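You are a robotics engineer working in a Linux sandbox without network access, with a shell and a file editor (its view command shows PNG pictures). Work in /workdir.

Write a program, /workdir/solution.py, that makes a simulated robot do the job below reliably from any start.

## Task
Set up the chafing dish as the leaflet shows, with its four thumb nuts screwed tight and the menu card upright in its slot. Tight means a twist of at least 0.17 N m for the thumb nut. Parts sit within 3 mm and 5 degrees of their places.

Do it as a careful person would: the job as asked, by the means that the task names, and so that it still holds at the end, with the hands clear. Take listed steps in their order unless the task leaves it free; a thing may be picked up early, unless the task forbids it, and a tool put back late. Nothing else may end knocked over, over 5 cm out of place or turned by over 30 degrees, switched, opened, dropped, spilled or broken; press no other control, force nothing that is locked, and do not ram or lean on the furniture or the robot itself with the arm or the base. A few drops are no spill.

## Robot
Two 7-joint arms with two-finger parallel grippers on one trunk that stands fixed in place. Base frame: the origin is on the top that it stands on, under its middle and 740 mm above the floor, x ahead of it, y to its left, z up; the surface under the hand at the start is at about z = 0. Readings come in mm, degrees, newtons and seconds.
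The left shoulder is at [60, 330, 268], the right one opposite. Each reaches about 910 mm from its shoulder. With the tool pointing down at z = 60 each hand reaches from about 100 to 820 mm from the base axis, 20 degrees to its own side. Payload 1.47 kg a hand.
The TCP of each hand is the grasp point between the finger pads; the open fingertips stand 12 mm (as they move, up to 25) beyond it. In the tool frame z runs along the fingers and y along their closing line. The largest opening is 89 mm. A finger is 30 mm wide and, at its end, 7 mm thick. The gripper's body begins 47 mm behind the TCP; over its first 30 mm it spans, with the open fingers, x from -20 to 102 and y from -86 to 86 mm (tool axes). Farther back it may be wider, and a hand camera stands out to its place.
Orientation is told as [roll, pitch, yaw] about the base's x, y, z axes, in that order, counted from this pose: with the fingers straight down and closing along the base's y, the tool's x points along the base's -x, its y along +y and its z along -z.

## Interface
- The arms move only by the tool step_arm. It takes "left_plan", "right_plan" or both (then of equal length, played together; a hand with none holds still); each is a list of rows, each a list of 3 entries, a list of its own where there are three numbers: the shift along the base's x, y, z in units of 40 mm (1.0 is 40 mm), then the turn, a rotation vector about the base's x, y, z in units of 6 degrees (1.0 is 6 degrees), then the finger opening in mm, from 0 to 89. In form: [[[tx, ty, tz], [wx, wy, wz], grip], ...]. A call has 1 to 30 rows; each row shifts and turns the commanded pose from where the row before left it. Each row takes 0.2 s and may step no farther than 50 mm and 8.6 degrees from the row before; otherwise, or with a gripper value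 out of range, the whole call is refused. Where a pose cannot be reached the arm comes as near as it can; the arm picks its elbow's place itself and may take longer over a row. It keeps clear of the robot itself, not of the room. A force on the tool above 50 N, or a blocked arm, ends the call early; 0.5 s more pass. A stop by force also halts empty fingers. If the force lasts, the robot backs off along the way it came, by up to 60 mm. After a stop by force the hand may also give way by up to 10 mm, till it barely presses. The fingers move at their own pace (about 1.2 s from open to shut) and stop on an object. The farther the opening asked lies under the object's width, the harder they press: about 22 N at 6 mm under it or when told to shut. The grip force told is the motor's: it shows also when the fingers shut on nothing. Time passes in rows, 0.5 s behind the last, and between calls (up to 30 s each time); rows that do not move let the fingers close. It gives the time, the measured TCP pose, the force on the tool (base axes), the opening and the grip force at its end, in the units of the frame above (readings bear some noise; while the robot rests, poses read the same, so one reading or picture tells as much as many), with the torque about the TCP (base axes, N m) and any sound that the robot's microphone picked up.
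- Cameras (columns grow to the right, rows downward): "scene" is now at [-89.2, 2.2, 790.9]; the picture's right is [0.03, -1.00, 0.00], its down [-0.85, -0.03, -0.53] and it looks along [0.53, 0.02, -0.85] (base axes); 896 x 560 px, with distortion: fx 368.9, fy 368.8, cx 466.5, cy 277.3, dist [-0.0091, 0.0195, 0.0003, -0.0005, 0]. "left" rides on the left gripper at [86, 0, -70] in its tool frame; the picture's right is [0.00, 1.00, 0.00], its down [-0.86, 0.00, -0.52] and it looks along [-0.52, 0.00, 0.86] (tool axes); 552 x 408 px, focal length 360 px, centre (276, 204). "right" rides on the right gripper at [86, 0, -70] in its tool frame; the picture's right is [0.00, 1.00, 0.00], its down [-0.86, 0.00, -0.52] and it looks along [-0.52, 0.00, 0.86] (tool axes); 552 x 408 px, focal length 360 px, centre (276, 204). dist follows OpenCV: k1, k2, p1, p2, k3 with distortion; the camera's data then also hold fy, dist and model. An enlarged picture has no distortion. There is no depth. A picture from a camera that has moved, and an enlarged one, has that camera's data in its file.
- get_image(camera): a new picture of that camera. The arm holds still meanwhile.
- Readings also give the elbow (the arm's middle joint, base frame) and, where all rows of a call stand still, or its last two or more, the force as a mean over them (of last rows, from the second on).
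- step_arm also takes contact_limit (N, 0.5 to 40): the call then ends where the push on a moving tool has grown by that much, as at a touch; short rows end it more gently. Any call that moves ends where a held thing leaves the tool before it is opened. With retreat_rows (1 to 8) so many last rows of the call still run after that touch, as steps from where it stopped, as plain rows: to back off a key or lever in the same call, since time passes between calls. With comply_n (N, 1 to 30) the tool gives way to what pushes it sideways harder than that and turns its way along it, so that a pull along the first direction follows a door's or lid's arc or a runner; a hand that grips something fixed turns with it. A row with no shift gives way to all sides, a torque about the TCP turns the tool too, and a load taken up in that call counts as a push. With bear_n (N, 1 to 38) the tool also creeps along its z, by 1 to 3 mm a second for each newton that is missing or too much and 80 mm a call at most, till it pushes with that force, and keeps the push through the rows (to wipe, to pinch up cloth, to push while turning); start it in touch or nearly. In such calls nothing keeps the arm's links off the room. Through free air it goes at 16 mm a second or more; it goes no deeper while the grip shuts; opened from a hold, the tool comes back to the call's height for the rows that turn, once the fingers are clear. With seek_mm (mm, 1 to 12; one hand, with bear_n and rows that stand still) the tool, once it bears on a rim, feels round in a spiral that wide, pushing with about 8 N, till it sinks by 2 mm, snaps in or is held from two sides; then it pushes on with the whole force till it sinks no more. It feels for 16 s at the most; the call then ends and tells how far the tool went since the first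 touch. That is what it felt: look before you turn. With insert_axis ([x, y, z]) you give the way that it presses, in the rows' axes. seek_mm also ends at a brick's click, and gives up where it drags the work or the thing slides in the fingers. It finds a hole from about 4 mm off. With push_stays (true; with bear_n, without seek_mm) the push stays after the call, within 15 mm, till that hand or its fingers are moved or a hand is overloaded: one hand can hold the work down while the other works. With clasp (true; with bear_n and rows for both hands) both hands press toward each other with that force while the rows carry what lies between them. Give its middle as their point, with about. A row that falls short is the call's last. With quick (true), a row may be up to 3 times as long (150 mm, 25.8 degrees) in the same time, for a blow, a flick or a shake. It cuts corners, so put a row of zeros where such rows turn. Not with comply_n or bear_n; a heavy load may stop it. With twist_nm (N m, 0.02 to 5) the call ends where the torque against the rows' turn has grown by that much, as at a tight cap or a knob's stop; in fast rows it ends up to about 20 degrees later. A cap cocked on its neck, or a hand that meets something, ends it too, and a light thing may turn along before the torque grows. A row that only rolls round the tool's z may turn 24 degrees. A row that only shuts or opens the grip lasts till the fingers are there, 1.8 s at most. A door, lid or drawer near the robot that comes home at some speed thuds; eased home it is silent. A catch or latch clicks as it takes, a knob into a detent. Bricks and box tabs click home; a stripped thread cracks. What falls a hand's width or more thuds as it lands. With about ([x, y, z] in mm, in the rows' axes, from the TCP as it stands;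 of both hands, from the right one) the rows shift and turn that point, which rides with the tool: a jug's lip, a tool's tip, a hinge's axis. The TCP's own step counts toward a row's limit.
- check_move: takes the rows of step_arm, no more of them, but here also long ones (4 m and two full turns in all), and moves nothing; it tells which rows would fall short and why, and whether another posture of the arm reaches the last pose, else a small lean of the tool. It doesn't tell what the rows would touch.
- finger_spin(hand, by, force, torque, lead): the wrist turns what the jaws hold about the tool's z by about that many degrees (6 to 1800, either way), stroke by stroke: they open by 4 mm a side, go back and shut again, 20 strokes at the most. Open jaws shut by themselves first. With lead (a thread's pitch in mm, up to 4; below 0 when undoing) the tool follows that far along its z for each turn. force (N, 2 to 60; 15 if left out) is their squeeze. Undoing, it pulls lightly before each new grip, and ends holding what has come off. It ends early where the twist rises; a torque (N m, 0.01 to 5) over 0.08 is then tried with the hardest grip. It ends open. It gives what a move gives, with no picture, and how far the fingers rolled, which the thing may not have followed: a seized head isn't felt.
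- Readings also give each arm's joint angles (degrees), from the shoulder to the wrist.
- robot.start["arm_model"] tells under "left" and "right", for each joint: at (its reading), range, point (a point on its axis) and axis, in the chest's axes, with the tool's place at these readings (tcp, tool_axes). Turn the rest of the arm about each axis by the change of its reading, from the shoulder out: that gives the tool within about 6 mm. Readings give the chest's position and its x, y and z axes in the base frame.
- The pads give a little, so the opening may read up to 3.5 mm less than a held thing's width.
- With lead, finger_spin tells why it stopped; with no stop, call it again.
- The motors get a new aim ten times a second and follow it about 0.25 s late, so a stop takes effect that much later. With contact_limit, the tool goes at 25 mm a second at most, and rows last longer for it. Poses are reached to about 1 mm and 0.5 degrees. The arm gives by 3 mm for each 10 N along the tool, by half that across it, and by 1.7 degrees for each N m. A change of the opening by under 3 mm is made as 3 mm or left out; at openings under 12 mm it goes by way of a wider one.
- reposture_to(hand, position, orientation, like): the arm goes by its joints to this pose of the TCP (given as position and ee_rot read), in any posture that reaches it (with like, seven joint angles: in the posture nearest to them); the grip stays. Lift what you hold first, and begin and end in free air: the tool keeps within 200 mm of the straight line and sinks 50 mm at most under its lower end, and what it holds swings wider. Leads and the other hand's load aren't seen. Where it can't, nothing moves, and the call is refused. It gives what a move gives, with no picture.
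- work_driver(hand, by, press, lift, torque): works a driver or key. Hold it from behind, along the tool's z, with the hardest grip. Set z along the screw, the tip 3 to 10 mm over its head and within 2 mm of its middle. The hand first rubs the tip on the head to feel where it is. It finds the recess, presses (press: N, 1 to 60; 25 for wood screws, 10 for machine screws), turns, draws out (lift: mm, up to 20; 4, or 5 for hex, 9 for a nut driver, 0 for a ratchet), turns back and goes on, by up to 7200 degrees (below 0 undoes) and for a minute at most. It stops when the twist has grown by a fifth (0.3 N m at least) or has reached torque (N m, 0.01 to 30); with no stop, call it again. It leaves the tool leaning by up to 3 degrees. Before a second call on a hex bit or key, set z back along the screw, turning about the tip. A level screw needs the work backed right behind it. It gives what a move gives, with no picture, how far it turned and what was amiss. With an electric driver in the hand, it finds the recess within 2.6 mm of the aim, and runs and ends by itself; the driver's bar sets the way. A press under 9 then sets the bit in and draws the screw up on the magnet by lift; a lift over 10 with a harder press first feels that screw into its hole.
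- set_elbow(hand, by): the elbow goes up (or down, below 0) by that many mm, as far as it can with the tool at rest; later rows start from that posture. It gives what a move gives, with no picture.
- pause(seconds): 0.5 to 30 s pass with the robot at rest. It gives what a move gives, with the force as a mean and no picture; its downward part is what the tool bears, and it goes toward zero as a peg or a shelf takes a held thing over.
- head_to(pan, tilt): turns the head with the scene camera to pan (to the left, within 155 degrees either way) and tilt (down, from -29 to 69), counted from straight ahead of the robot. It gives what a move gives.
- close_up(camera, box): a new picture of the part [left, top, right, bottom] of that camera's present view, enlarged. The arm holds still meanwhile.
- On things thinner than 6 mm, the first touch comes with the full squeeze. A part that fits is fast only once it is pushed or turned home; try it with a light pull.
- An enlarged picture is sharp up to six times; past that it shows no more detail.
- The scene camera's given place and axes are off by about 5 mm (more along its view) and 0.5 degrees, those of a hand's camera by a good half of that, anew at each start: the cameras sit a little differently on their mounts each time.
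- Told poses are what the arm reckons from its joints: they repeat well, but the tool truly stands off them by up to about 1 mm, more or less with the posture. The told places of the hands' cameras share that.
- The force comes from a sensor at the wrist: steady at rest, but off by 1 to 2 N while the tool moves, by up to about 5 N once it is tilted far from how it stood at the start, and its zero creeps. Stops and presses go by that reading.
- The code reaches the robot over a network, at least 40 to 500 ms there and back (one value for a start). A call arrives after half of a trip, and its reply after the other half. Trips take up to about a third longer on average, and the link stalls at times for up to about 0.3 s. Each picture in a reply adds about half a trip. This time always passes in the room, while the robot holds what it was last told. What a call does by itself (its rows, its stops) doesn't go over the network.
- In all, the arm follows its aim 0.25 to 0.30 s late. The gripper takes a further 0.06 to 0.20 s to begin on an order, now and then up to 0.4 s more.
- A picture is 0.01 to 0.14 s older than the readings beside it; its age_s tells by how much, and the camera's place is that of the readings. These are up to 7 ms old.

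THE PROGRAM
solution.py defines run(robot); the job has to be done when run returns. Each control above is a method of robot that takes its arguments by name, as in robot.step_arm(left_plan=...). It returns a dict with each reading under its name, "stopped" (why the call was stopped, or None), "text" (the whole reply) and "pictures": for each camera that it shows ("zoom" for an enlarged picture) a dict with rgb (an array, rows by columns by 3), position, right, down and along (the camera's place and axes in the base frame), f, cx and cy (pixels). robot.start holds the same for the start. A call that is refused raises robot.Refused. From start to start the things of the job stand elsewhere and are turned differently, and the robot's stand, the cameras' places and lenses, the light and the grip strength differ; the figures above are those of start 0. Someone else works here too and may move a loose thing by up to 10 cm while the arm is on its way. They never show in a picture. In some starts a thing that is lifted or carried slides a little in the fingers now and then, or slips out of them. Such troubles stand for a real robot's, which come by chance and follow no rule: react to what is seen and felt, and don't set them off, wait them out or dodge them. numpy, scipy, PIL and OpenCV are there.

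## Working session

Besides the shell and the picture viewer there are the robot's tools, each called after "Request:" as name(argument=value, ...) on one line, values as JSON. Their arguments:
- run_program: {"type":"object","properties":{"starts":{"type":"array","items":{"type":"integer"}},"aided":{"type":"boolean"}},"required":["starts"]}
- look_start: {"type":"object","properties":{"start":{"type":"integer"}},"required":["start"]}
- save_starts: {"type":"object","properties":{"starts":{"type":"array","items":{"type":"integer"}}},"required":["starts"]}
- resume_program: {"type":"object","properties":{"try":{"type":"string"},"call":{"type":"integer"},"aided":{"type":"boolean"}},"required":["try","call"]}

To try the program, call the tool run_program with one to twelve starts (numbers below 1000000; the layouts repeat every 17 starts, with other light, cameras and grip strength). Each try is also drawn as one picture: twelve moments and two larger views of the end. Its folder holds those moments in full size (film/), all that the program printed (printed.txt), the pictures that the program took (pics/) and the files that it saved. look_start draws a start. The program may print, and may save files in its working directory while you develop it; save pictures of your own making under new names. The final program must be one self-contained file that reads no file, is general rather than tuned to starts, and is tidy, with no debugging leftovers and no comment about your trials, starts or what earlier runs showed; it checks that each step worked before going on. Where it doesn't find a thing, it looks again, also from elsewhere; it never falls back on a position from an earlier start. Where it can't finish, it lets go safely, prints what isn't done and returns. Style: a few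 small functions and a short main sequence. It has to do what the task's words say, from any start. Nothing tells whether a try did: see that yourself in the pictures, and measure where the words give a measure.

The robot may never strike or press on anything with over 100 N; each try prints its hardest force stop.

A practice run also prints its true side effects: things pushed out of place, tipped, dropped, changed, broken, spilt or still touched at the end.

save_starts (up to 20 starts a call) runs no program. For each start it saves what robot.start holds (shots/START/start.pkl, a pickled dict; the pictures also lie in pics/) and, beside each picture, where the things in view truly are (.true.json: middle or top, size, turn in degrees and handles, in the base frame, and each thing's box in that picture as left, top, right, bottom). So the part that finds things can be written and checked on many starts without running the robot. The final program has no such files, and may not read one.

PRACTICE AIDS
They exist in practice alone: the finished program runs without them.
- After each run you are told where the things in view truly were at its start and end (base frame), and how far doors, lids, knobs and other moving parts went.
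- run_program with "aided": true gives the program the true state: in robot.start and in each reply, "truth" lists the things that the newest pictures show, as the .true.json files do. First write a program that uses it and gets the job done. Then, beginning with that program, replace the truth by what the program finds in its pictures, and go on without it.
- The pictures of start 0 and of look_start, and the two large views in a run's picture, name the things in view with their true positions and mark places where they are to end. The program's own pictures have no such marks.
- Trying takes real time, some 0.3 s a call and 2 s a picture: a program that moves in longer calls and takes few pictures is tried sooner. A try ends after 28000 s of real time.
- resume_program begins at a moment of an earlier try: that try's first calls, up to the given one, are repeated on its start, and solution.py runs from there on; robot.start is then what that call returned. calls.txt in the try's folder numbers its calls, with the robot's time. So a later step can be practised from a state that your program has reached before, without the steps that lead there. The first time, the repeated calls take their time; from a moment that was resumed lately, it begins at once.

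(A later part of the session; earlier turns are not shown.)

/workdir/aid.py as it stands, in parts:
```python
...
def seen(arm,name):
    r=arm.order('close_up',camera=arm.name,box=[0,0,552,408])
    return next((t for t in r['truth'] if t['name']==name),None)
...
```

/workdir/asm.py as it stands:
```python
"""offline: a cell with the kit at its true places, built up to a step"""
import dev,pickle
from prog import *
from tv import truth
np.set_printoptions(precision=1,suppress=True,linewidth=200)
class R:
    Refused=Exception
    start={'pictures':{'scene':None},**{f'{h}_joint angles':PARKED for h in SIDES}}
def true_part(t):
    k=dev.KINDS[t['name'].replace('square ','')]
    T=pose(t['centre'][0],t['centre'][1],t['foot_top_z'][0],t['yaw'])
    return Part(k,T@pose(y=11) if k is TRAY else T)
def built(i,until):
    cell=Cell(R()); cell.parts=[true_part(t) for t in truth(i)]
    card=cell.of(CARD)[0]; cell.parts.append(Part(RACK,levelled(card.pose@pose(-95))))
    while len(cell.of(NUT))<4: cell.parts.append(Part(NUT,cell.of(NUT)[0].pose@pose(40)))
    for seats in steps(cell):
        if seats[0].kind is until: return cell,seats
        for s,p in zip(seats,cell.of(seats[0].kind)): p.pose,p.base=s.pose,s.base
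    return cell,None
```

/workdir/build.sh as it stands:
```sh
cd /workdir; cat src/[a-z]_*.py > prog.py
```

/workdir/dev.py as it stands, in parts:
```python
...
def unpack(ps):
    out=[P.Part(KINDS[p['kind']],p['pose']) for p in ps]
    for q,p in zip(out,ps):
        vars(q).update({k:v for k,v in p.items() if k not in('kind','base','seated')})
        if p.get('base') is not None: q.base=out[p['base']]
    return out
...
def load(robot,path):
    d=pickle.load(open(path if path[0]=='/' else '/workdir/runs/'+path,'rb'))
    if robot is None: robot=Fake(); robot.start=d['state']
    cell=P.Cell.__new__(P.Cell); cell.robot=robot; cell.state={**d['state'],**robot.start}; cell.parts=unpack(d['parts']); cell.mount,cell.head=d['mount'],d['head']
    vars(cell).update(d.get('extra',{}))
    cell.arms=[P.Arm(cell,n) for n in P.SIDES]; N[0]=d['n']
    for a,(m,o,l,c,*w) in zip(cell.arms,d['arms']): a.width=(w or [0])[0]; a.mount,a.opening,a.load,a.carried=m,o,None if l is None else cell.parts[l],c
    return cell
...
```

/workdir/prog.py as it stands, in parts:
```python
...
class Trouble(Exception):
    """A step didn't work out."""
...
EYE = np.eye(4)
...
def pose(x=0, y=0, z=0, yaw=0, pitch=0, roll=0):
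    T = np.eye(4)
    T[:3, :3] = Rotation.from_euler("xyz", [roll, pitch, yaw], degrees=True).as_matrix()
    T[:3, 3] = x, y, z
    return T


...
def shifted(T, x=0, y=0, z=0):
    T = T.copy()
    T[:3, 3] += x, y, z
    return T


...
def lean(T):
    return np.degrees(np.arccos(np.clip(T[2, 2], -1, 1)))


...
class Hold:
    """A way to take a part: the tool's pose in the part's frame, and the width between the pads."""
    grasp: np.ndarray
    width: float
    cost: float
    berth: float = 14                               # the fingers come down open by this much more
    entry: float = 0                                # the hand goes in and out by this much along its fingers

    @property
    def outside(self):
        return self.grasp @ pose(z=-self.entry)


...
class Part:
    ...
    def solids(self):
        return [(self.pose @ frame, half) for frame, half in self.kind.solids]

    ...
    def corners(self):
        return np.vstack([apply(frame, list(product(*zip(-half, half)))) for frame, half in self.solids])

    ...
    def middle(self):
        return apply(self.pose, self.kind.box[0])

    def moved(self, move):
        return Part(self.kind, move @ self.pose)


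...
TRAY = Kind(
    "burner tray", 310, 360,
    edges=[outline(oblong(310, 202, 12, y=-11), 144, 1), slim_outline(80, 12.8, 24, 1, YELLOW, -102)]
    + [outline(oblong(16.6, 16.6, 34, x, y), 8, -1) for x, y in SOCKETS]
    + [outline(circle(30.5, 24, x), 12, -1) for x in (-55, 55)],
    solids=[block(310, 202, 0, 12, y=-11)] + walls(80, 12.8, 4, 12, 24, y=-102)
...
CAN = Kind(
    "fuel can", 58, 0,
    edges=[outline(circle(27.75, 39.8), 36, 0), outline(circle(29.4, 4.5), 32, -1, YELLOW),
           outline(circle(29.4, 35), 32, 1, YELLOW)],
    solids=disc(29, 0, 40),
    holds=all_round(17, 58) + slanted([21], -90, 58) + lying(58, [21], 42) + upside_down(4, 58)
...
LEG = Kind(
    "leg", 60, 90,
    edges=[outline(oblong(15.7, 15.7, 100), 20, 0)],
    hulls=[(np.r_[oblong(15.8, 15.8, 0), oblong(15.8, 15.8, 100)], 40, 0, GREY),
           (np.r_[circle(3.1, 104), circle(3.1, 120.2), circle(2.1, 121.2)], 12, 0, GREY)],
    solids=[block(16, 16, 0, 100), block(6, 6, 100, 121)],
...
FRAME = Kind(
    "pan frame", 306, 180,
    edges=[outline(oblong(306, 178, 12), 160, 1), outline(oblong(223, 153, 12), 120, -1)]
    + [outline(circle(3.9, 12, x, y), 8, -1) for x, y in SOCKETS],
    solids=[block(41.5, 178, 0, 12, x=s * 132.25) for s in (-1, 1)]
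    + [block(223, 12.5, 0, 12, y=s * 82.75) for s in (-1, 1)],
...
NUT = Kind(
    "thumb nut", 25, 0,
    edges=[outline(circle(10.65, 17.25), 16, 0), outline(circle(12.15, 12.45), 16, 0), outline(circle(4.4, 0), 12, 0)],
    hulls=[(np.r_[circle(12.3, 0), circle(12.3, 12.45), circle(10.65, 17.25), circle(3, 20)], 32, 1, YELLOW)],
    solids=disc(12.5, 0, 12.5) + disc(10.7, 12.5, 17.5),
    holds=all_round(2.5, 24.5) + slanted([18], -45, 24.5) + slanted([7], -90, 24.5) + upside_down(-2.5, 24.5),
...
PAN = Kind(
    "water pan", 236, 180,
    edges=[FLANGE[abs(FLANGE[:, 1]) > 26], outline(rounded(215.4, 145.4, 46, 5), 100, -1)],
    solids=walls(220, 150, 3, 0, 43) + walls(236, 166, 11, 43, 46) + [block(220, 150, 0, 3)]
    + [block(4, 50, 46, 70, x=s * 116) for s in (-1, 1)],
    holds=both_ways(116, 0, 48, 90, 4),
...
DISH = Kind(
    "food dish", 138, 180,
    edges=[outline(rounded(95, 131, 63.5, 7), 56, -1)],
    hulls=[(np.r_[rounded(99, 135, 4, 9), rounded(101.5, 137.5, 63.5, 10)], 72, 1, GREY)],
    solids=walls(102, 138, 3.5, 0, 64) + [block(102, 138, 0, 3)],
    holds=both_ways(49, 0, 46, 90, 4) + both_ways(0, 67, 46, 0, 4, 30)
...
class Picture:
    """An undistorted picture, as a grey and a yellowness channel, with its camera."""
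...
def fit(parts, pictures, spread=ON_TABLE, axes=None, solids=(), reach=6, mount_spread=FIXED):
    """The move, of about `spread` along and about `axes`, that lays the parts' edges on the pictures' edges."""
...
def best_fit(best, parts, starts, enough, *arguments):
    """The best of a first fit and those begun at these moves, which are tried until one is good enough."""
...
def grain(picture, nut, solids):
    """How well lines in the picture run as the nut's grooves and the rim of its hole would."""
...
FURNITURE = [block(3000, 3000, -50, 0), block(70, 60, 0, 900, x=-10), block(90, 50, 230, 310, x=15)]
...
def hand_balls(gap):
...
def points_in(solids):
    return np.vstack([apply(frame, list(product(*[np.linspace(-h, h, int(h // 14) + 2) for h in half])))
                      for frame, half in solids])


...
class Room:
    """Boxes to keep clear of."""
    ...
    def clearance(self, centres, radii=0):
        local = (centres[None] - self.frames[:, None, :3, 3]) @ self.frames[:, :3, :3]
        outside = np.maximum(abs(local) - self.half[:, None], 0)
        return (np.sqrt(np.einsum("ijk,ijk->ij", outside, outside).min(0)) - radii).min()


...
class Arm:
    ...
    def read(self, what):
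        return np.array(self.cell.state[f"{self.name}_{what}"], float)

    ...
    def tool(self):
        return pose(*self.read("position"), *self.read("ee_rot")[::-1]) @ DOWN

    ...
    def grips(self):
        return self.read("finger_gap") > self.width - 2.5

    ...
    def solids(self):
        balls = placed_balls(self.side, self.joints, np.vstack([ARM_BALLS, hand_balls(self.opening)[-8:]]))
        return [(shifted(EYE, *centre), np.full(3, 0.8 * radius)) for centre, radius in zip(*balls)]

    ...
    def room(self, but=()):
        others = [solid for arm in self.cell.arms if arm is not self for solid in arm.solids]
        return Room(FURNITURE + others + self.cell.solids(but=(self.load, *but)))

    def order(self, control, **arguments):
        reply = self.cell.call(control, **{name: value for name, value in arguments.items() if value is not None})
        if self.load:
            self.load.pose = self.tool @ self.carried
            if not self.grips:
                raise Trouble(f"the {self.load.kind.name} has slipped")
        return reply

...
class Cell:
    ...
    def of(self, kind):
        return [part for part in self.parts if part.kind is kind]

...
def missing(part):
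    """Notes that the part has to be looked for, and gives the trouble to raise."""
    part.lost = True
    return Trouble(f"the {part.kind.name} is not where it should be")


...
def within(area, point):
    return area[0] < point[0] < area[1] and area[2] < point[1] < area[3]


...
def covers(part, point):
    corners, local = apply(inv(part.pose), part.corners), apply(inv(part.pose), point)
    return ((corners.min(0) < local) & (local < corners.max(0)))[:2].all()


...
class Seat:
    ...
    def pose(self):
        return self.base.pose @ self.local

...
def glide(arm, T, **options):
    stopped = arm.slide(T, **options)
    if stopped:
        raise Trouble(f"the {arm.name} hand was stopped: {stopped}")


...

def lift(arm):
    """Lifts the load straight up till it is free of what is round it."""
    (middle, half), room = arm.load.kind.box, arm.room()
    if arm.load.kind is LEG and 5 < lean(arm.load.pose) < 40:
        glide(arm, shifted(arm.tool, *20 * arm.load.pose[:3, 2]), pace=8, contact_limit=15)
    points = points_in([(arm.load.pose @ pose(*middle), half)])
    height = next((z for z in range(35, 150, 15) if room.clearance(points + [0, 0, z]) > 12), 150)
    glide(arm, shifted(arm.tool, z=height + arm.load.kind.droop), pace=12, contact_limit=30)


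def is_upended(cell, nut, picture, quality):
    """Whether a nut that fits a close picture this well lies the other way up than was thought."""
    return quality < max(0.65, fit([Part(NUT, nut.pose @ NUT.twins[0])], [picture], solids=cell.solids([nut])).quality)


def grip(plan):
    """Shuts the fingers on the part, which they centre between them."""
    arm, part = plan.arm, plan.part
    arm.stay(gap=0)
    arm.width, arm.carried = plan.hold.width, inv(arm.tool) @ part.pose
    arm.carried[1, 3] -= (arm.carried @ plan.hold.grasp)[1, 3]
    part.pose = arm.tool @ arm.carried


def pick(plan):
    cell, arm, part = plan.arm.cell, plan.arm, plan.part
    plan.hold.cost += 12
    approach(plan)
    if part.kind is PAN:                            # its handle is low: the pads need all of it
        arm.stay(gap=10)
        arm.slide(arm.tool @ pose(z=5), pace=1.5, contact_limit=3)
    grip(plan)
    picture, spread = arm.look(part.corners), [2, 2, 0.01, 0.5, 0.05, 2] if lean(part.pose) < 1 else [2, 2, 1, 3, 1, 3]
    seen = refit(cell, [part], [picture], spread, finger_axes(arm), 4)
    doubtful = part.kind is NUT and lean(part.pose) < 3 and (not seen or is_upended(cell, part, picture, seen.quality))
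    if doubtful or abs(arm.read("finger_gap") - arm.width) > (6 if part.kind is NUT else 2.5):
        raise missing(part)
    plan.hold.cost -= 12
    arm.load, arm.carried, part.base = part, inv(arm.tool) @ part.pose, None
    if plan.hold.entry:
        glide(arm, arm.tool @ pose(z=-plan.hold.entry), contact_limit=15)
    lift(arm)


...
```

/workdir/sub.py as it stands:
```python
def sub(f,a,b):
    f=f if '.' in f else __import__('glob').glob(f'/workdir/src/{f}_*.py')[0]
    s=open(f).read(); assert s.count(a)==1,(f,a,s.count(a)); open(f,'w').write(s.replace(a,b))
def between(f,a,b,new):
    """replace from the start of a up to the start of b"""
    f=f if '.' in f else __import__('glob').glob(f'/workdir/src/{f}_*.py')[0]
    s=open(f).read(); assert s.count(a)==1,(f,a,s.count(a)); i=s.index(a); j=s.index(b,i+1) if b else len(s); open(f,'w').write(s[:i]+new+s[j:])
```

```bash
cd /workdir && export OMP_NUM_THREADS=1 && cat > t7.py <<'E'
import glob,pickle,dev,sys
from prog import *
for f in sorted(glob.glob('runs/04[0-6]_*/o/*_nut.pkl')):
    d=pickle.load(open(f,'rb'))
    if len(d['a'])!=3: continue
    nut=dev.unpack(d['parts'])[0]; others=dev.unpack(d['others'])
    L=lean(nut.pose)
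    if L<0.01 and np.random.rand()>0.15: continue
    pic=Picture(d['pics'][0][0],*d['pics'][0][1]); solids=[s for p in others for s in p.solids]
    spread,axes,reach=d['a']
    best=best_fit(fit([nut],[pic],spread,axes,solids,2.5),[nut],[EYE],0.75,[pic],spread,axes,solids,reach)
    n=nut.moved(best.move)
    tw=Part(NUT,n.pose@NUT.twins[0])
    q1=fit([tw],[pic],solids=solids).quality
    f2=fit([tw],[pic],[2,2,2,5,5,5],pose(*tw.middle),solids,4)
    print(f[5:],f'lean {L:.0f} z{nut.middle[2]:.0f} q{best.quality:.2f} twin {q1:.2f} free {f2.quality:.2f} grain {grain(pic,n,solids):.1f} {grain(pic,tw.moved(f2.move),solids):.1f}')
E
python t7.py
```

```text
040_start188/o/0405_nut.pkl lean 6 z10 q0.80 twin 0.60 free 0.65 grain -0.5 -2.2
040_start188/o/0440_nut.pkl lean 0 z9 q0.91 twin 0.54 free 0.62 grain 0.0 -5.1
040_start190/o/0405_nut.pkl lean 90 z13 q0.82 twin 0.64 free 0.60 grain 0.0 4.2
040_start190/o/0498_nut.pkl lean 0 z9 q0.88 twin 0.51 free 0.60 grain 0.0 -0.3
040_start193/o/0378_nut.pkl lean 178 z13 q0.76 twin 0.49 free 0.57 grain 19.1 11.3
040_start193/o/0414_nut.pkl lean 88 z14 q0.88 twin 0.65 free 0.51 grain 0.0 -1.9
040_start193/o/0546_nut.pkl lean 22 z138 q0.93 twin 0.45 free 0.57 grain 1.7 -3.0
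040_start196/o/0367_nut.pkl lean 0 z9 q0.90 twin 0.54 free 0.61 grain 2.4 -2.0
040_start196/o/0392_nut.pkl lean 94 z13 q0.78 twin 0.54 free 0.51 grain 18.6 13.7
040_start196/o/0437_nut.pkl lean 88 z13 q0.82 twin 0.56 free 0.48 grain 22.4 7.9
040_start196/o/0467_nut.pkl lean 177 z14 q0.82 twin 0.55 free 0.75 grain 22.1 0.0
040_start196/o/0497_nut.pkl lean 88 z12 q0.79 twin 0.66 free 0.45 grain 0.0 2.9
040_start196/o/0576_nut.pkl lean 0 z9 q0.94 twin 0.65 free 0.63 grain 0.0 -5.9
040_start196/o/0645_nut.pkl lean 175 z13 q0.88 twin 0.49 free 0.69 grain 28.1 0.0
040_start196/o/0674_nut.pkl lean 86 z14 q0.93 twin 0.71 free 0.60 grain 0.0 -3.3
040_start198/o/0569_nut.pkl lean 0 z9 q0.90 twin 0.68 free 0.73 grain 0.7 -4.9
040_start198/o/0663_nut.pkl lean 32 z15 q0.69 twin 0.62 free 0.60 grain 0.0 2.0
040_start198/o/0780_nut.pkl lean 176 z13 q0.92 twin 0.44 free 0.65 grain 29.7 0.0
040_start198/o/0852_nut.pkl lean 88 z13 q0.90 twin 0.59 free 0.67 grain 17.7 8.5
043_start199/o/0374_nut.pkl lean 0 z9 q0.85 twin 0.61 free 0.57 grain 0.6 1.1
043_start199/o/0403_nut.pkl lean 177 z20 q0.81 twin 0.49 free 0.63 grain 26.2 0.0
043_start199/o/0466_nut.pkl lean 91 z13 q0.87 twin 0.63 free 0.58 grain 0.0 0.0
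043_start200/o/0444_nut.pkl lean 177 z15 q0.81 twin 0.73 free 0.74 grain 9.3 0.0
043_start200/o/0476_nut.pkl lean 87 z13 q0.78 twin 0.42 free 0.52 grain 0.0 0.9
043_start203/o/0534_nut.pkl lean 0 z9 q0.94 twin 0.56 free 0.58 grain 0.0 -5.9
043_start203/o/0586_nut.pkl lean 2 z20 q0.81 twin 0.45 free 0.54 grain 2.1 7.9
043_start204/o/0429_nut.pkl lean 5 z11 q0.90 twin 0.48 free 0.52 grain 2.2 -0.1
043_start209/o/0324_nut.pkl lean 91 z24 q0.00 twin 0.00 free 0.00 grain 0.0 0.0
043_start209/o/0365_nut.pkl lean 86 z14 q0.76 twin 0.51 free 0.46 grain 0.0 3.5
043_start209/o/0435_nut.pkl lean 0 z9 q0.92 twin 0.50 free 0.64 grain 1.0 1.8
043_start209/o/0533_nut.pkl lean 6 z10 q0.84 twin 0.48 free 0.59 grain 1.5 1.9
043_start211/o/0401_nut.pkl lean 175 z18 q0.50 twin 0.67 free 0.64 grain -6.3 0.0
043_start211/o/0432_nut.pkl lean 95 z15 q0.69 twin 0.57 free 0.45 grain 0.0 -1.3
043_start211/o/0462_nut.pkl lean 86 z15 q0.76 twin 0.57 free 0.58 grain 0.0 5.0
043_start211/o/0568_nut.pkl lean 4 z12 q0.82 twin 0.45 free 0.53 grain 1.2 -2.1
043_start211/o/0608_nut.pkl lean 0 z9 q0.87 twin 0.55 free 0.53 grain 0.8 -1.3
043_start211/o/0644_nut.pkl lean 0 z9 q0.57 twin 0.62 free 0.64 grain -2.8 -1.4
043_start211/o/0675_nut.pkl lean 87 z16 q0.80 twin 0.63 free 0.61 grain 2.7 9.6
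043_start211/o/0705_nut.pkl lean 102 z16 q0.62 twin 0.66 free 0.68 grain -1.3 1.8
043_start211/o/0735_nut.pkl lean 98 z15 q0.61 twin 0.69 free 0.53 grain -1.2 6.0
043_start211/o/0765_nut.pkl lean 99 z15 q0.61 twin 0.57 free 0.54 grain 3.1 6.7
043_start211/o/0841_nut.pkl lean 92 z14 q0.83 twin 0.59 free 0.58 grain 14.9 11.0
043_start211/o/0873_nut.pkl lean 174 z16 q0.72 twin 0.71 free 0.75 grain 27.7 0.0
043_start211/o/0929_nut.pkl lean 88 z13 q0.88 twin 0.65 free 0.42 grain 15.7 3.4
043_start211/o/0977_nut.pkl lean 92 z14 q0.87 twin 0.61 free 0.59 grain 3.4 4.1
043_start211/o/1004_nut.pkl lean 116 z16 q0.82 twin 0.60 free 0.62 grain 7.8 1.8
043_start211/o/1041_nut.pkl lean 91 z14 q0.85 twin 0.58 free 0.54 grain 18.2 10.0
044_start212/o/0444_nut.pkl lean 0 z9 q0.90 twin 0.52 free 0.59 grain 2.2 5.0
044_start213/o/0439_nut.pkl lean 87 z12 q0.92 twin 0.57 free 0.55 grain 20.5 14.8
044_start213/o/0492_nut.pkl lean 0 z9 q0.89 twin 0.56 free 0.63 grain 1.1 -4.5
044_start215/o/0388_nut.pkl lean 0 z9 q0.90 twin 0.65 free 0.66 grain 1.6 5.5
044_start217/o/0357_nut.pkl lean 0 z9 q0.93 twin 0.60 free 0.55 grain 0.9 -1.0
044_start222/o/0347_nut.pkl lean 0 z9 q0.89 twin 0.59 free 0.36 grain 0.3 -7.8
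044_start223/o/0472_nut.pkl lean 0 z9 q0.95 twin 0.60 free 0.65 grain 0.5 -1.5
046_start237/o/0348_nut.pkl lean 90 z24 q0.93 twin 0.42 free 0.42 grain 13.5 6.6
046_start237/o/0380_nut.pkl lean 95 z12 q0.73 twin 0.42 free 0.56 grain 19.8 13.8
046_start237/o/0411_nut.pkl lean 95 z12 q0.79 twin 0.62 free 0.37 grain 0.0 4.2
046_start237/o/0489_nut.pkl lean 176 z11 q0.80 twin 0.45 free 0.52 grain 18.4 14.8
046_start237/o/0525_nut.pkl lean 92 z12 q0.88 twin 0.68 free 0.41 grain 0.0 0.4
046_start237/o/0605_nut.pkl lean 0 z9 q0.92 twin 0.52 free 0.58 grain 2.4 2.7
046_start238/o/0373_nut.pkl lean 177 z11 q0.75 twin 0.49 free 0.61 grain -1.7 0.0
046_start238/o/0407_nut.pkl lean 88 z12 q0.82 twin 0.61 free 0.48 grain 0.0 -4.9
046_start238/o/0508_nut.pkl lean 0 z9 q0.89 twin 0.44 free 0.57 grain -0.1 1.5
046_start238/o/0537_nut.pkl lean 90 z12 q0.81 twin 0.72 free 0.72 grain 14.6 8.2
046_start238/o/0616_nut.pkl lean 89 z12 q0.75 twin 0.29 free 0.65 grain 1.6 3.6
046_start238/o/0648_nut.pkl lean 86 z12 q0.81 twin 0.60 free 0.47 grain 0.0 1.3
046_start239/o/0377_nut.pkl lean 6 z21 q0.54 twin 0.81 free 0.77 grain 0.0 26.9
046_start241/o/0390_nut.pkl lean 88 z12 q0.91 twin 0.58 free 0.52 grain 0.0 0.7
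046_start241/o/0467_nut.pkl lean 88 z24 q0.00 twin 0.00 free 0.00 grain 0.0 0.0
046_start241/o/0501_nut.pkl lean 89 z12 q0.92 twin 0.67 free 0.45 grain 0.0 -2.0
046_start242/o/0453_nut.pkl lean 98 z12 q0.71 twin 0.78 free 0.61 grain 6.1 0.0
046_start242/o/0481_nut.pkl lean 88 z12 q0.87 twin 0.72 free 0.60 grain 0.0 4.6
046_start243/o/0480_nut.pkl lean 7 z133 q0.85 twin 0.53 free 0.73 grain 1.7 -4.2
046_start245/o/0337_nut.pkl lean 0 z9 q0.94 twin 0.60 free 0.66 grain 2.0 2.8
046_start245/o/0365_nut.pkl lean 87 z23 q0.88 twin 0.65 free 0.62 grain 0.0 -0.4
046_start245/o/0480_nut.pkl lean 24 z10 q0.83 twin 0.71 free 0.69 grain 0.0 -0.6
046_start247/o/0379_nut.pkl lean 90 z23 q0.85 twin 0.50 free 0.56 grain 21.2 7.6
046_start247/o/0408_nut.pkl lean 87 z12 q0.91 twin 0.66 free 0.46 grain 0.0 -2.6
046_start247/o/0483_nut.pkl lean 159 z12 q0.81 twin 0.46 free 0.69 grain 21.5 0.0
046_start247/o/0511_nut.pkl lean 174 z11 q0.85 twin 0.49 free 0.63 grain 23.4 0.0
046_start247/o/0541_nut.pkl lean 89 z12 q0.82 twin 0.67 free 0.41 grain 0.0 2.5
```

```bash
cd /workdir && export OMP_NUM_THREADS=1 && cp -r src src_ctx15 && grep -n "finger_gap" src/*.py | cut -c1-170; grep -n "\.gap\b\|is_upended" src/*.py dev.py fake.py | head; cat > e2.py <<'E'
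from sub import *
import glob,re
sub('e','''    @property
    def grips(self):
        return self.read("finger_gap") > self.width - 2.5
''','''    @property
    def gap(self):
        return float(self.read("GAP"))
''')
sub('e','if not self.grips:','if self.gap < self.width - 2.5:')
for f in glob.glob('src/*.py'):
    s=open(f).read()
    s=re.sub(r'float\((self|arm)\.read\("finger_gap"\)\)',r'\1.gap',s)
    s=re.sub(r'(self|arm)\.read\("finger_gap"\)',r'\1.gap',s)
    s=re.sub(r'hand_balls\((self|arm)\.opening\)',r'hand_balls(\1.gap)',s)
    s=s.replace('"GAP"','"finger_gap"')
    open(f,'w').write(s)
between('g','def lift(arm):','def grip(plan):','''def lift(arm):
    """Lifts the load straight up till it is free of what is round it and over it."""
    (middle, half), room, heights = arm.load.kind.box, arm.room(), range(35, 150, 15)
    if arm.load.kind is LEG and 5 < lean(arm.load.pose) < 40:
        glide(arm, shifted(arm.tool, *20 * arm.load.pose[:3, 2]), pace=8, contact_limit=15)
    points = points_in([(arm.load.pose @ pose(*middle), half)])
    plays = [min(40, room.clearance(points + [0, 0, z])) for z in heights]
    height = next((z for i, z in enumerate(heights) if plays[i] > 12 and (np.diff(plays[i:]) > -1).all()), 150)
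    glide(arm, shifted(arm.tool, z=height + arm.load.kind.droop), pace=12, contact_limit=30)


def check_way_up(cell, nut, picture, quality):
    """Makes sure that a nut which seems upright, and fits a close picture this well, isn't upside down."""
    twin = Part(NUT, nut.pose @ NUT.twins[0])
    rival = fit([twin], [picture], solids=cell.solids([nut])).quality
    if rival > max(0.75, quality):
        nut.pose = twin.pose
        raise Trouble("the thumb nut lies upside down")
    if quality < max(0.65, rival):
        raise missing(nut)


''')
sub('g','''    doubtful = part.kind is NUT and lean(part.pose) < 3 and (not seen or is_upended(cell, part, picture, seen.quality))
    if doubtful or abs(''','''    if part.kind is NUT and lean(part.pose) < 20:
        check_way_up(cell, part, picture, seen.quality if seen else 0)
    if abs(''')
E
PYTHONPATH=. python e2.py && grep -n "grips" src/*.py dev.py fake.py; sh build.sh && awk 'length>120' prog.py; (time python fake.py 1 12) 2>&1 | tail -40
```

```text
src/e_robot.py:34:        return self.read("finger_gap") > self.width - 2.5
src/e_robot.py:43:        return finger_solids(self.tool, self.read("finger_gap"))
src/g_handling.py:203:    if doubtful or abs(arm.read("finger_gap") - arm.width) > (6 if part.kind is NUT else 2.5):
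src/g_handling.py:268:        if seat.kind.droop and arm.read("finger_gap") > arm.width + 3.5:
src/g_handling.py:297:    arm.stay(gap=max(arm.opening, arm.read("finger_gap") + 9))
src/g_handling.py:306:    if arm.read("finger_gap") > 2:
src/g_handling.py:307:        arm.load, arm.width = part, min(arm.width, float(arm.read("finger_gap")))
src/h_steps.py:116:        arm.opening = float(arm.read("finger_gap"))
src/g_handling.py:178:def is_upended(cell, nut, picture, quality):
src/g_handling.py:202:    doubtful = part.kind is NUT and lean(part.pose) < 3 and (not seen or is_upended(cell, part, picture, seen.quality))
fake.py:40:    P.refit=lambda *a,**k:Fit(EYE,1,99,EYE); P.is_upended=P.aligned=P.sight=P.check_load=lambda *a,**k:None
                                                                                               ~~~~~~^^^^^^^^^^^
  File "/workdir/prog.py", line 2047, in fill
    if not persist(cell, {NUT: put_nut, CARD: put_card}.get(seat.kind, put_part), seat):
           ~~~~~~~^^^^^^^^^^^^^^^^^^^^^^^^^^^^^^^^^^^^^^^^^^^^^^^^^^^^^^^^^^^^^^^^^^^^^
  File "/workdir/prog.py", line 2039, in persist
    step(cell, *arguments)
    ~~~~^^^^^^^^^^^^^^^^^^
  File "/workdir/prog.py", line 1899, in put_nut
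    arm = fetch(cell, start)
  File "/workdir/prog.py", line 1806, in fetch
    pick(plan)
    ~~~~^^^^^^
  File "/workdir/prog.py", line 1536, in pick
    check_way_up(cell, part, picture, seen.quality if seen else 0)
    ~~~~~~~~~~~~^^^^^^^^^^^^^^^^^^^^^^^^^^^^^^^^^^^^^^^^^^^^^^^^^^
  File "/workdir/prog.py", line 1508, in check_way_up
    rival = fit([twin], [picture], solids=cell.solids([nut])).quality
            ~~~^^^^^^^^^^^^^^^^^^^^^^^^^^^^^^^^^^^^^^^^^^^^^^
  File "/workdir/dev.py", line 50, in fit
    LAST[0]=_fit(*a,**k); LAST.append(LAST[0]); return LAST[0]
            ~~~~^^^^^^^^
  File "/workdir/prog.py", line 518, in fit
    move, mount = EYE, inv(pictures[0].told) @ pictures[0].pose
                           ^^^^^^^^^^^^^^^^
AttributeError: 'Pic' object has no attribute 'told'
"""

The above exception was the direct cause of the following exception:

Traceback (most recent call last):
  File "/workdir/fake.py", line 88, in <module>
    for l in Pool(2,maxtasksperchild=1).imap(whole,map(int,a or [0,1,3,4,5,6,7,8,9,10,11,12,13,16])): print(l,flush=True)
             ~~~~~~~~~~~~~~~~~~~~~~~~~~~~~~~^^^^^^^^^^^^^^^^^^^^^^^^^^^^^^^^^^^^^^^^^^^^^^^^^^^^^^^^
AttributeError: 'Pic' object has no attribute 'told'

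real	0m9.224s
user	0m17.559s
sys	0m0.210s
```

```bash
cd /workdir && export OMP_NUM_THREADS=1 && sed -i 's/P.is_upended=/P.check_way_up=/' fake.py && cat fake.py | sed -n 1,90p | cut -c1-220
```

```text
"""offline: a kinematic stand-in for the robot, with vision stubbed out"""
import dev,lay,sys,time
import prog as P
from prog import *
class Fake:
    Refused=KeyError
    def __init__(s,cell,verbose=False): s.cell=cell; s.v=verbose; s.worst={}; s.n=0; s.path=[]; s.notes=[]
    def put(s,arm,q,gap=None):
        T=link_frames(arm.side,q)[TOOL]
        r={f'{arm.name}_position':T[:3,3],f'{arm.name}_ee_rot':Rotation.from_matrix((T@DOWN)[:3,:3]).as_euler('xyz',degrees=True),f'{arm.name}_joint angles':q,'stopped':None,'time':0}
        if gap is not None: r[f'{arm.name}_finger_gap']=gap
        s.path.append(T[:3,3]); return r
    def watch(s,arm,q,what):
        c=arm.room().clearance(*placed_balls(arm.side,q,ARM_BALLS))
        if c<s.worst.get('arm',(99,))[0]: s.worst['arm']=(round(c),what)
    def reposture_to(s,hand,position,orientation,like):
        arm=s.cell.arms[hand=='right']; s.n+=1
        for q in np.linspace(arm.joints,like,8): s.watch(arm,q,'travel')
        if s.v: print('   rep',hand,np.round(like),np.round(position),np.round(orientation),arm.load and f'lean{lean(link_frames(arm.side,like)[7]@arm.carried):.0f} {(link_frames(arm.side,like)[7]@arm.carried)[:3,3].roun
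        return s.put(arm,np.array(like))
    def finger_spin(s,hand,**k): return {'stopped':'torque asked'}
    def step_arm(s,left_plan=None,right_plan=None,about=None,**k):
        arm=s.cell.arms[right_plan is not None]; rows=left_plan or right_plan; q=arm.joints.copy(); T=arm.tool; s.n+=1; stop=None
        for t,w,g in rows:
            T=shifted(from_twist(np.r_[0,0,0,6*np.array(w)])@shifted(T,*-T[:3,3]),*(T[:3,3]+40*np.array(t)))
            for _ in range(20):
                F=link_frames(arm.side,q); miss=np.r_[T[:3,3]-F[7,:3,3],200*np.radians(turn_between(F[7],T))]
                if abs(miss).max()<.02: break
                ax=np.array([F[i,:3,1] if i%2 else arm.side*F[i,:3,2] for i in range(7)])
                J=np.vstack([np.cross(ax,F[7,:3,3]-F[:7,:3,3]).T,200*ax.T]); d=np.degrees(J.T@np.linalg.solve(J@J.T+np.eye(6),miss))
                q=np.clip(q+d*min(1,5/abs(d).max()),*LIMITS)
            if abs(miss).max()>2 and not stop: stop=1; s.notes.append(f'short{abs(miss).max():.0f}@{sys._getframe(4).f_code.co_name}/{sys._getframe(5).f_code.co_name}')
            s.watch(arm,q,'slide')
        if s.v: print('   step',arm.name,np.round(q),np.round(T[:3,3]),g)
        return s.put(arm,q,g if g else s.width)
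def stub(cell,verbose=False):
    R=cell.robot=Fake(cell,verbose)
    class Pic: fingers=[]
    P.Arm.look=P.Cell.look=lambda *a:Pic()
    P.refit=lambda *a,**k:Fit(EYE,1,99,EYE); P.check_way_up=P.aligned=P.sight=P.check_load=lambda *a,**k:None
    P.review=lambda cell:[setattr(p,'lost',False) for p in cell.parts]; P.complete=lambda *a:None
    if not hasattr(P,'_approach'): P._approach=P.approach
    def approach(plan): R.width=plan.hold.width; P._approach(plan)
    def lower(arm,level,limit=6): arm.slide(shifted(arm.tool,z=max(level,0)-arm.load.pose[2,3]),pace=10); return 0
    P.approach=approach; P.lower=lower
    if not hasattr(P,'_centre'): P._centre=P.centre
    def centre(cell,seat,part):
        part.pose=shifted(part.pose,1.2,1.2); P._centre(cell,seat,part)
        if part.nudges!=1: R.notes.append(f'nudges{part.nudges}')
    P.centre=centre
    if not hasattr(P,'_ease'): P._ease=P.ease
    def ease(cell,part,shifts,cost):
        c=cost(); r=P._ease(cell,part,shifts,cost)
        if c>37: R.notes.append(f'cost {c:.0f}>{cost():.0f}')
        return r
    P.ease=ease
    if not hasattr(P,'_view'): P._view=P.Arm.viewpoint
    def viewpoint(arm,point,span,*a,**k):
        r=P._view(arm,point,span,*a,**k)
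        if r is None and not a: R.notes.append('noview')
        if r is not None and a: R.notes.append(f'side{a[0][0]}')
        return r
    P.Arm.viewpoint=viewpoint
    if not hasattr(P,"_up"): P._up=P.stand_up
    P.stand_up=lambda arm:P._up(arm) and False
    return R
def whole(i,verbose=None,plans=False):
    cell=lay.load(i); out=[]
    for x,y,_ in np.vstack([circle(r,0,*cell.of(NUT)[0].pose[:2,3]) for r in (50,70,90,120)]):
        if len(cell.of(NUT))<4 and Room(cell.solids()).clearance(np.array([[x,y,10.]]))>38: cell.parts.append(Part(NUT,pose(x,y)))
    R=stub(cell); P.print=lambda *a:R.notes.append(str(a[0])[14:]); dev.log=lambda *a:R.notes.append(' '.join(map(str,a[1:5]))) if a[0]=='== PLAN' and plans else None
    P.carry=dev._carry; dev.RNG[0]=np.random.default_rng(0)
    def stage(name,f):
        R.worst={}; R.path=[]; R.n=0; R.notes=[]; R.v=name==verbose; t=time.process_time()
        try: f(); P.clear_hands(cell)
        except Trouble as e: R.notes.append(f'FAILED {e}')
        w=R.worst.get('arm',(99,''))
        if w[0]<15 or R.notes or name=='frame': out.append(f"   {name} {w} calls{R.n} {time.process_time()-t:.0f}s {sorted(set(R.notes))[-6:]}")
        return not any('FAILED' in n for n in R.notes)
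    stage('tray',lambda:P.set_tray(cell)); n=0
    while (seat:=next(P.open_seats(cell),None)) and n<17 and stage(dev.short(seat.kind),lambda:P.fill(cell,seat)): n+=1
    return '\n'.join([f'{i}: {n}']+out)
if __name__=='__main__':
    from multiprocessing import Pool
    a=sys.argv[1:]
    if a and not a[-1].isdigit(): print(whole(int(a[0]),a[1],True))
    else:
        for l in Pool(2,maxtasksperchild=1).imap(whole,map(int,a or [0,1,3,4,5,6,7,8,9,10,11,12,13,16])): print(l,flush=True)
```

```bash
cd /workdir && export OMP_NUM_THREADS=1 && python - <<'E'
s=open('fake.py').read()
s=s.replace('''    if not hasattr(P,"_up")''','''    if not hasattr(P,'_lift'): P._lift=P.lift
    def lift(arm):
        z=arm.tool[2,3]; P._lift(arm); h=round(arm.tool[2,3]-z-arm.load.kind.droop)
        if h>36: R.notes.append(f'lift{h}')
    P.lift=lift
    if not hasattr(P,"_up")''')
open('fake.py','w').write(s)
E
(time python fake.py 1 12 2 14 5 0) 2>&1 | tail -70
```

```text
1: 17
   tray (45, 'travel') calls13 3s ['cost 1014>47']
   frame (45, 'travel') calls28 1s ['side0', 'side120', 'side240']
   dish (45, 'travel') calls28 1s ['lift50']
   lid (45, 'travel') calls28 1s ['lift80']
   card (42, 'slide') calls38 3s ['short2@glide/withdraw']
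12: 17
   frame (4, 'travel') calls41 35s ['cost 101>37', 'side120', 'side240']
   pan (29, 'slide') calls42 15s ['cost 60>6']
   lid (45, 'travel') calls28 3s ['lift80']
2: 17
   frame (28, 'travel') calls43 10s ['cost 37>17', 'side120', 'side240']
   dish (45, 'slide') calls29 1s ['lift140']
   lid (45, 'travel') calls28 3s ['lift80']
14: 17
   frame (7, 'travel') calls32 2s ['side120', 'side240']
   dish (45, 'travel') calls27 1s ['lift50']
   lid (45, 'travel') calls28 2s ['lift80']
   card (45, 'travel') calls40 2s ['short33@glide/withdraw']
5: 17
   frame (5, 'travel') calls30 4s ['side0', 'side120', 'side240']
   dish (45, 'travel') calls27 1s ['lift50']
   lid (45, 'travel') calls27 1s ['lift80']
   card (37, 'travel') calls39 3s ['short23@glide/withdraw']
0: 17
   frame (12, 'slide') calls48 48s ['cost 100>32', 'cost 137>45', 'side120']
   dish (44, 'slide') calls28 1s ['lift140']

real	2m41.718s
user	4m14.554s
sys	0m2.100s
```

```bash
cd /workdir && export OMP_NUM_THREADS=1 && cat > t8.py <<'E'
import lay,dev
from prog import *
for i in (0,1,2,3,5,12,14):
    cell=lay.load(i); tray=cell.tray
    for k,z in ((FRAME,112),(PAN,81)): cell.of(k)[0].pose=tray.pose@pose(z=z)
    for p in cell.of(DISH):
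        room=Room(FURNITURE+cell.solids(but=[p])); middle,half=p.kind.box
        pts=points_in([(p.pose@pose(*middle),half)])
        print(i,[round(room.clearance(pts+[0,0,z])) for z in range(35,150,15)])
tray=Part(TRAY,pose(517.3,109,0,88.8)); fr=Part(FRAME,tray.pose@pose(z=112)); cans=[Part(CAN,tray.pose@pose(x,0,12)) for x in (-55,55)]
room=Room(FURNITURE+[s for p in [tray,fr]+cans for s in p.solids]); middle,half=NUT.box
pts=points_in([(pose(563.8,89.7,12)@pose(*middle),half)])
print([round(room.clearance(pts+[0,0,z])) for z in range(35,150,15)])
E
python t8.py
```

```text
0 [29, 36, 36, 36, 36, 36, 36, 39]
0 [35, 41, 41, 41, 41, 41, 41, 41]
1 [27, 24, 24, 24, 24, 24, 24, 29]
1 [32, 32, 32, 36, 45, 56, 69, 83]
2 [28, 30, 31, 30, 30, 30, 30, 34]
2 [35, 40, 40, 41, 41, 41, 41, 41]
3 [34, 32, 32, 32, 32, 32, 32, 35]
3 [35, 46, 46, 49, 49, 49, 49, 49]
5 [21, 21, 21, 26, 31, 31, 31, 35]
5 [20, 20, 20, 26, 37, 50, 64, 79]
12 [27, 27, 27, 31, 41, 52, 52, 54]
12 [28, 28, 28, 32, 42, 46, 46, 46]
14 [24, 23, 23, 23, 23, 23, 23, 28]
14 [35, 39, 39, 43, 50, 61, 65, 65]
[14, 18, 25, 18, 17, 17, 22, 33]
```

```bash
cd /workdir && export OMP_NUM_THREADS=1 && cat > e2.py <<'E'
from sub import *
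between('g','def lift(arm):','def check_way_up','''def lift(arm):
    """Lifts the load straight up till it is free of what is round it and, if the way is open, of what it lay within."""
    load, room, heights = arm.load, arm.room(), range(35, 150, 15)
    if load.kind is LEG and 5 < lean(load.pose) < 40:
        glide(arm, shifted(arm.tool, *20 * load.pose[:3, 2]), pace=8, contact_limit=15)
    middle, half = load.kind.box
    points = points_in([(load.pose @ pose(*middle), half)])
    plays = [room.clearance(points + [0, 0, z]) for z in heights]
    rims = [part.corners[:, 2].max() for part in arm.cell.parts if part is not load and covers(part, load.middle)]
    least = max(rims) - points[:, 2].min() if rims and min(plays) > 2 else 0
    height = next((z for z, play in zip(heights, plays) if z > least and play > 12), 150)
    glide(arm, shifted(arm.tool, z=height + load.kind.droop), pace=12, contact_limit=30)


''')
E
PYTHONPATH=. python e2.py && sh build.sh && awk 'length>120' prog.py; (time python fake.py 1 2) 2>&1 | tail -70; python -m pyflakes prog.py 2>&1 | head
```

```text
1: 17
   tray (45, 'travel') calls13 3s ['cost 1014>47']
   frame (45, 'travel') calls28 1s ['side0', 'side120', 'side240']
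   card (42, 'slide') calls38 2s ['short2@glide/withdraw']
2: 17
   frame (28, 'travel') calls43 10s ['cost 37>17', 'side120', 'side240']

real	0m27.771s
user	0m46.058s
sys	0m0.525s
python3.13: No module named pyflakes
```

```bash
cd /workdir && cp prog.py solution.py
```

```text
(no output)
```

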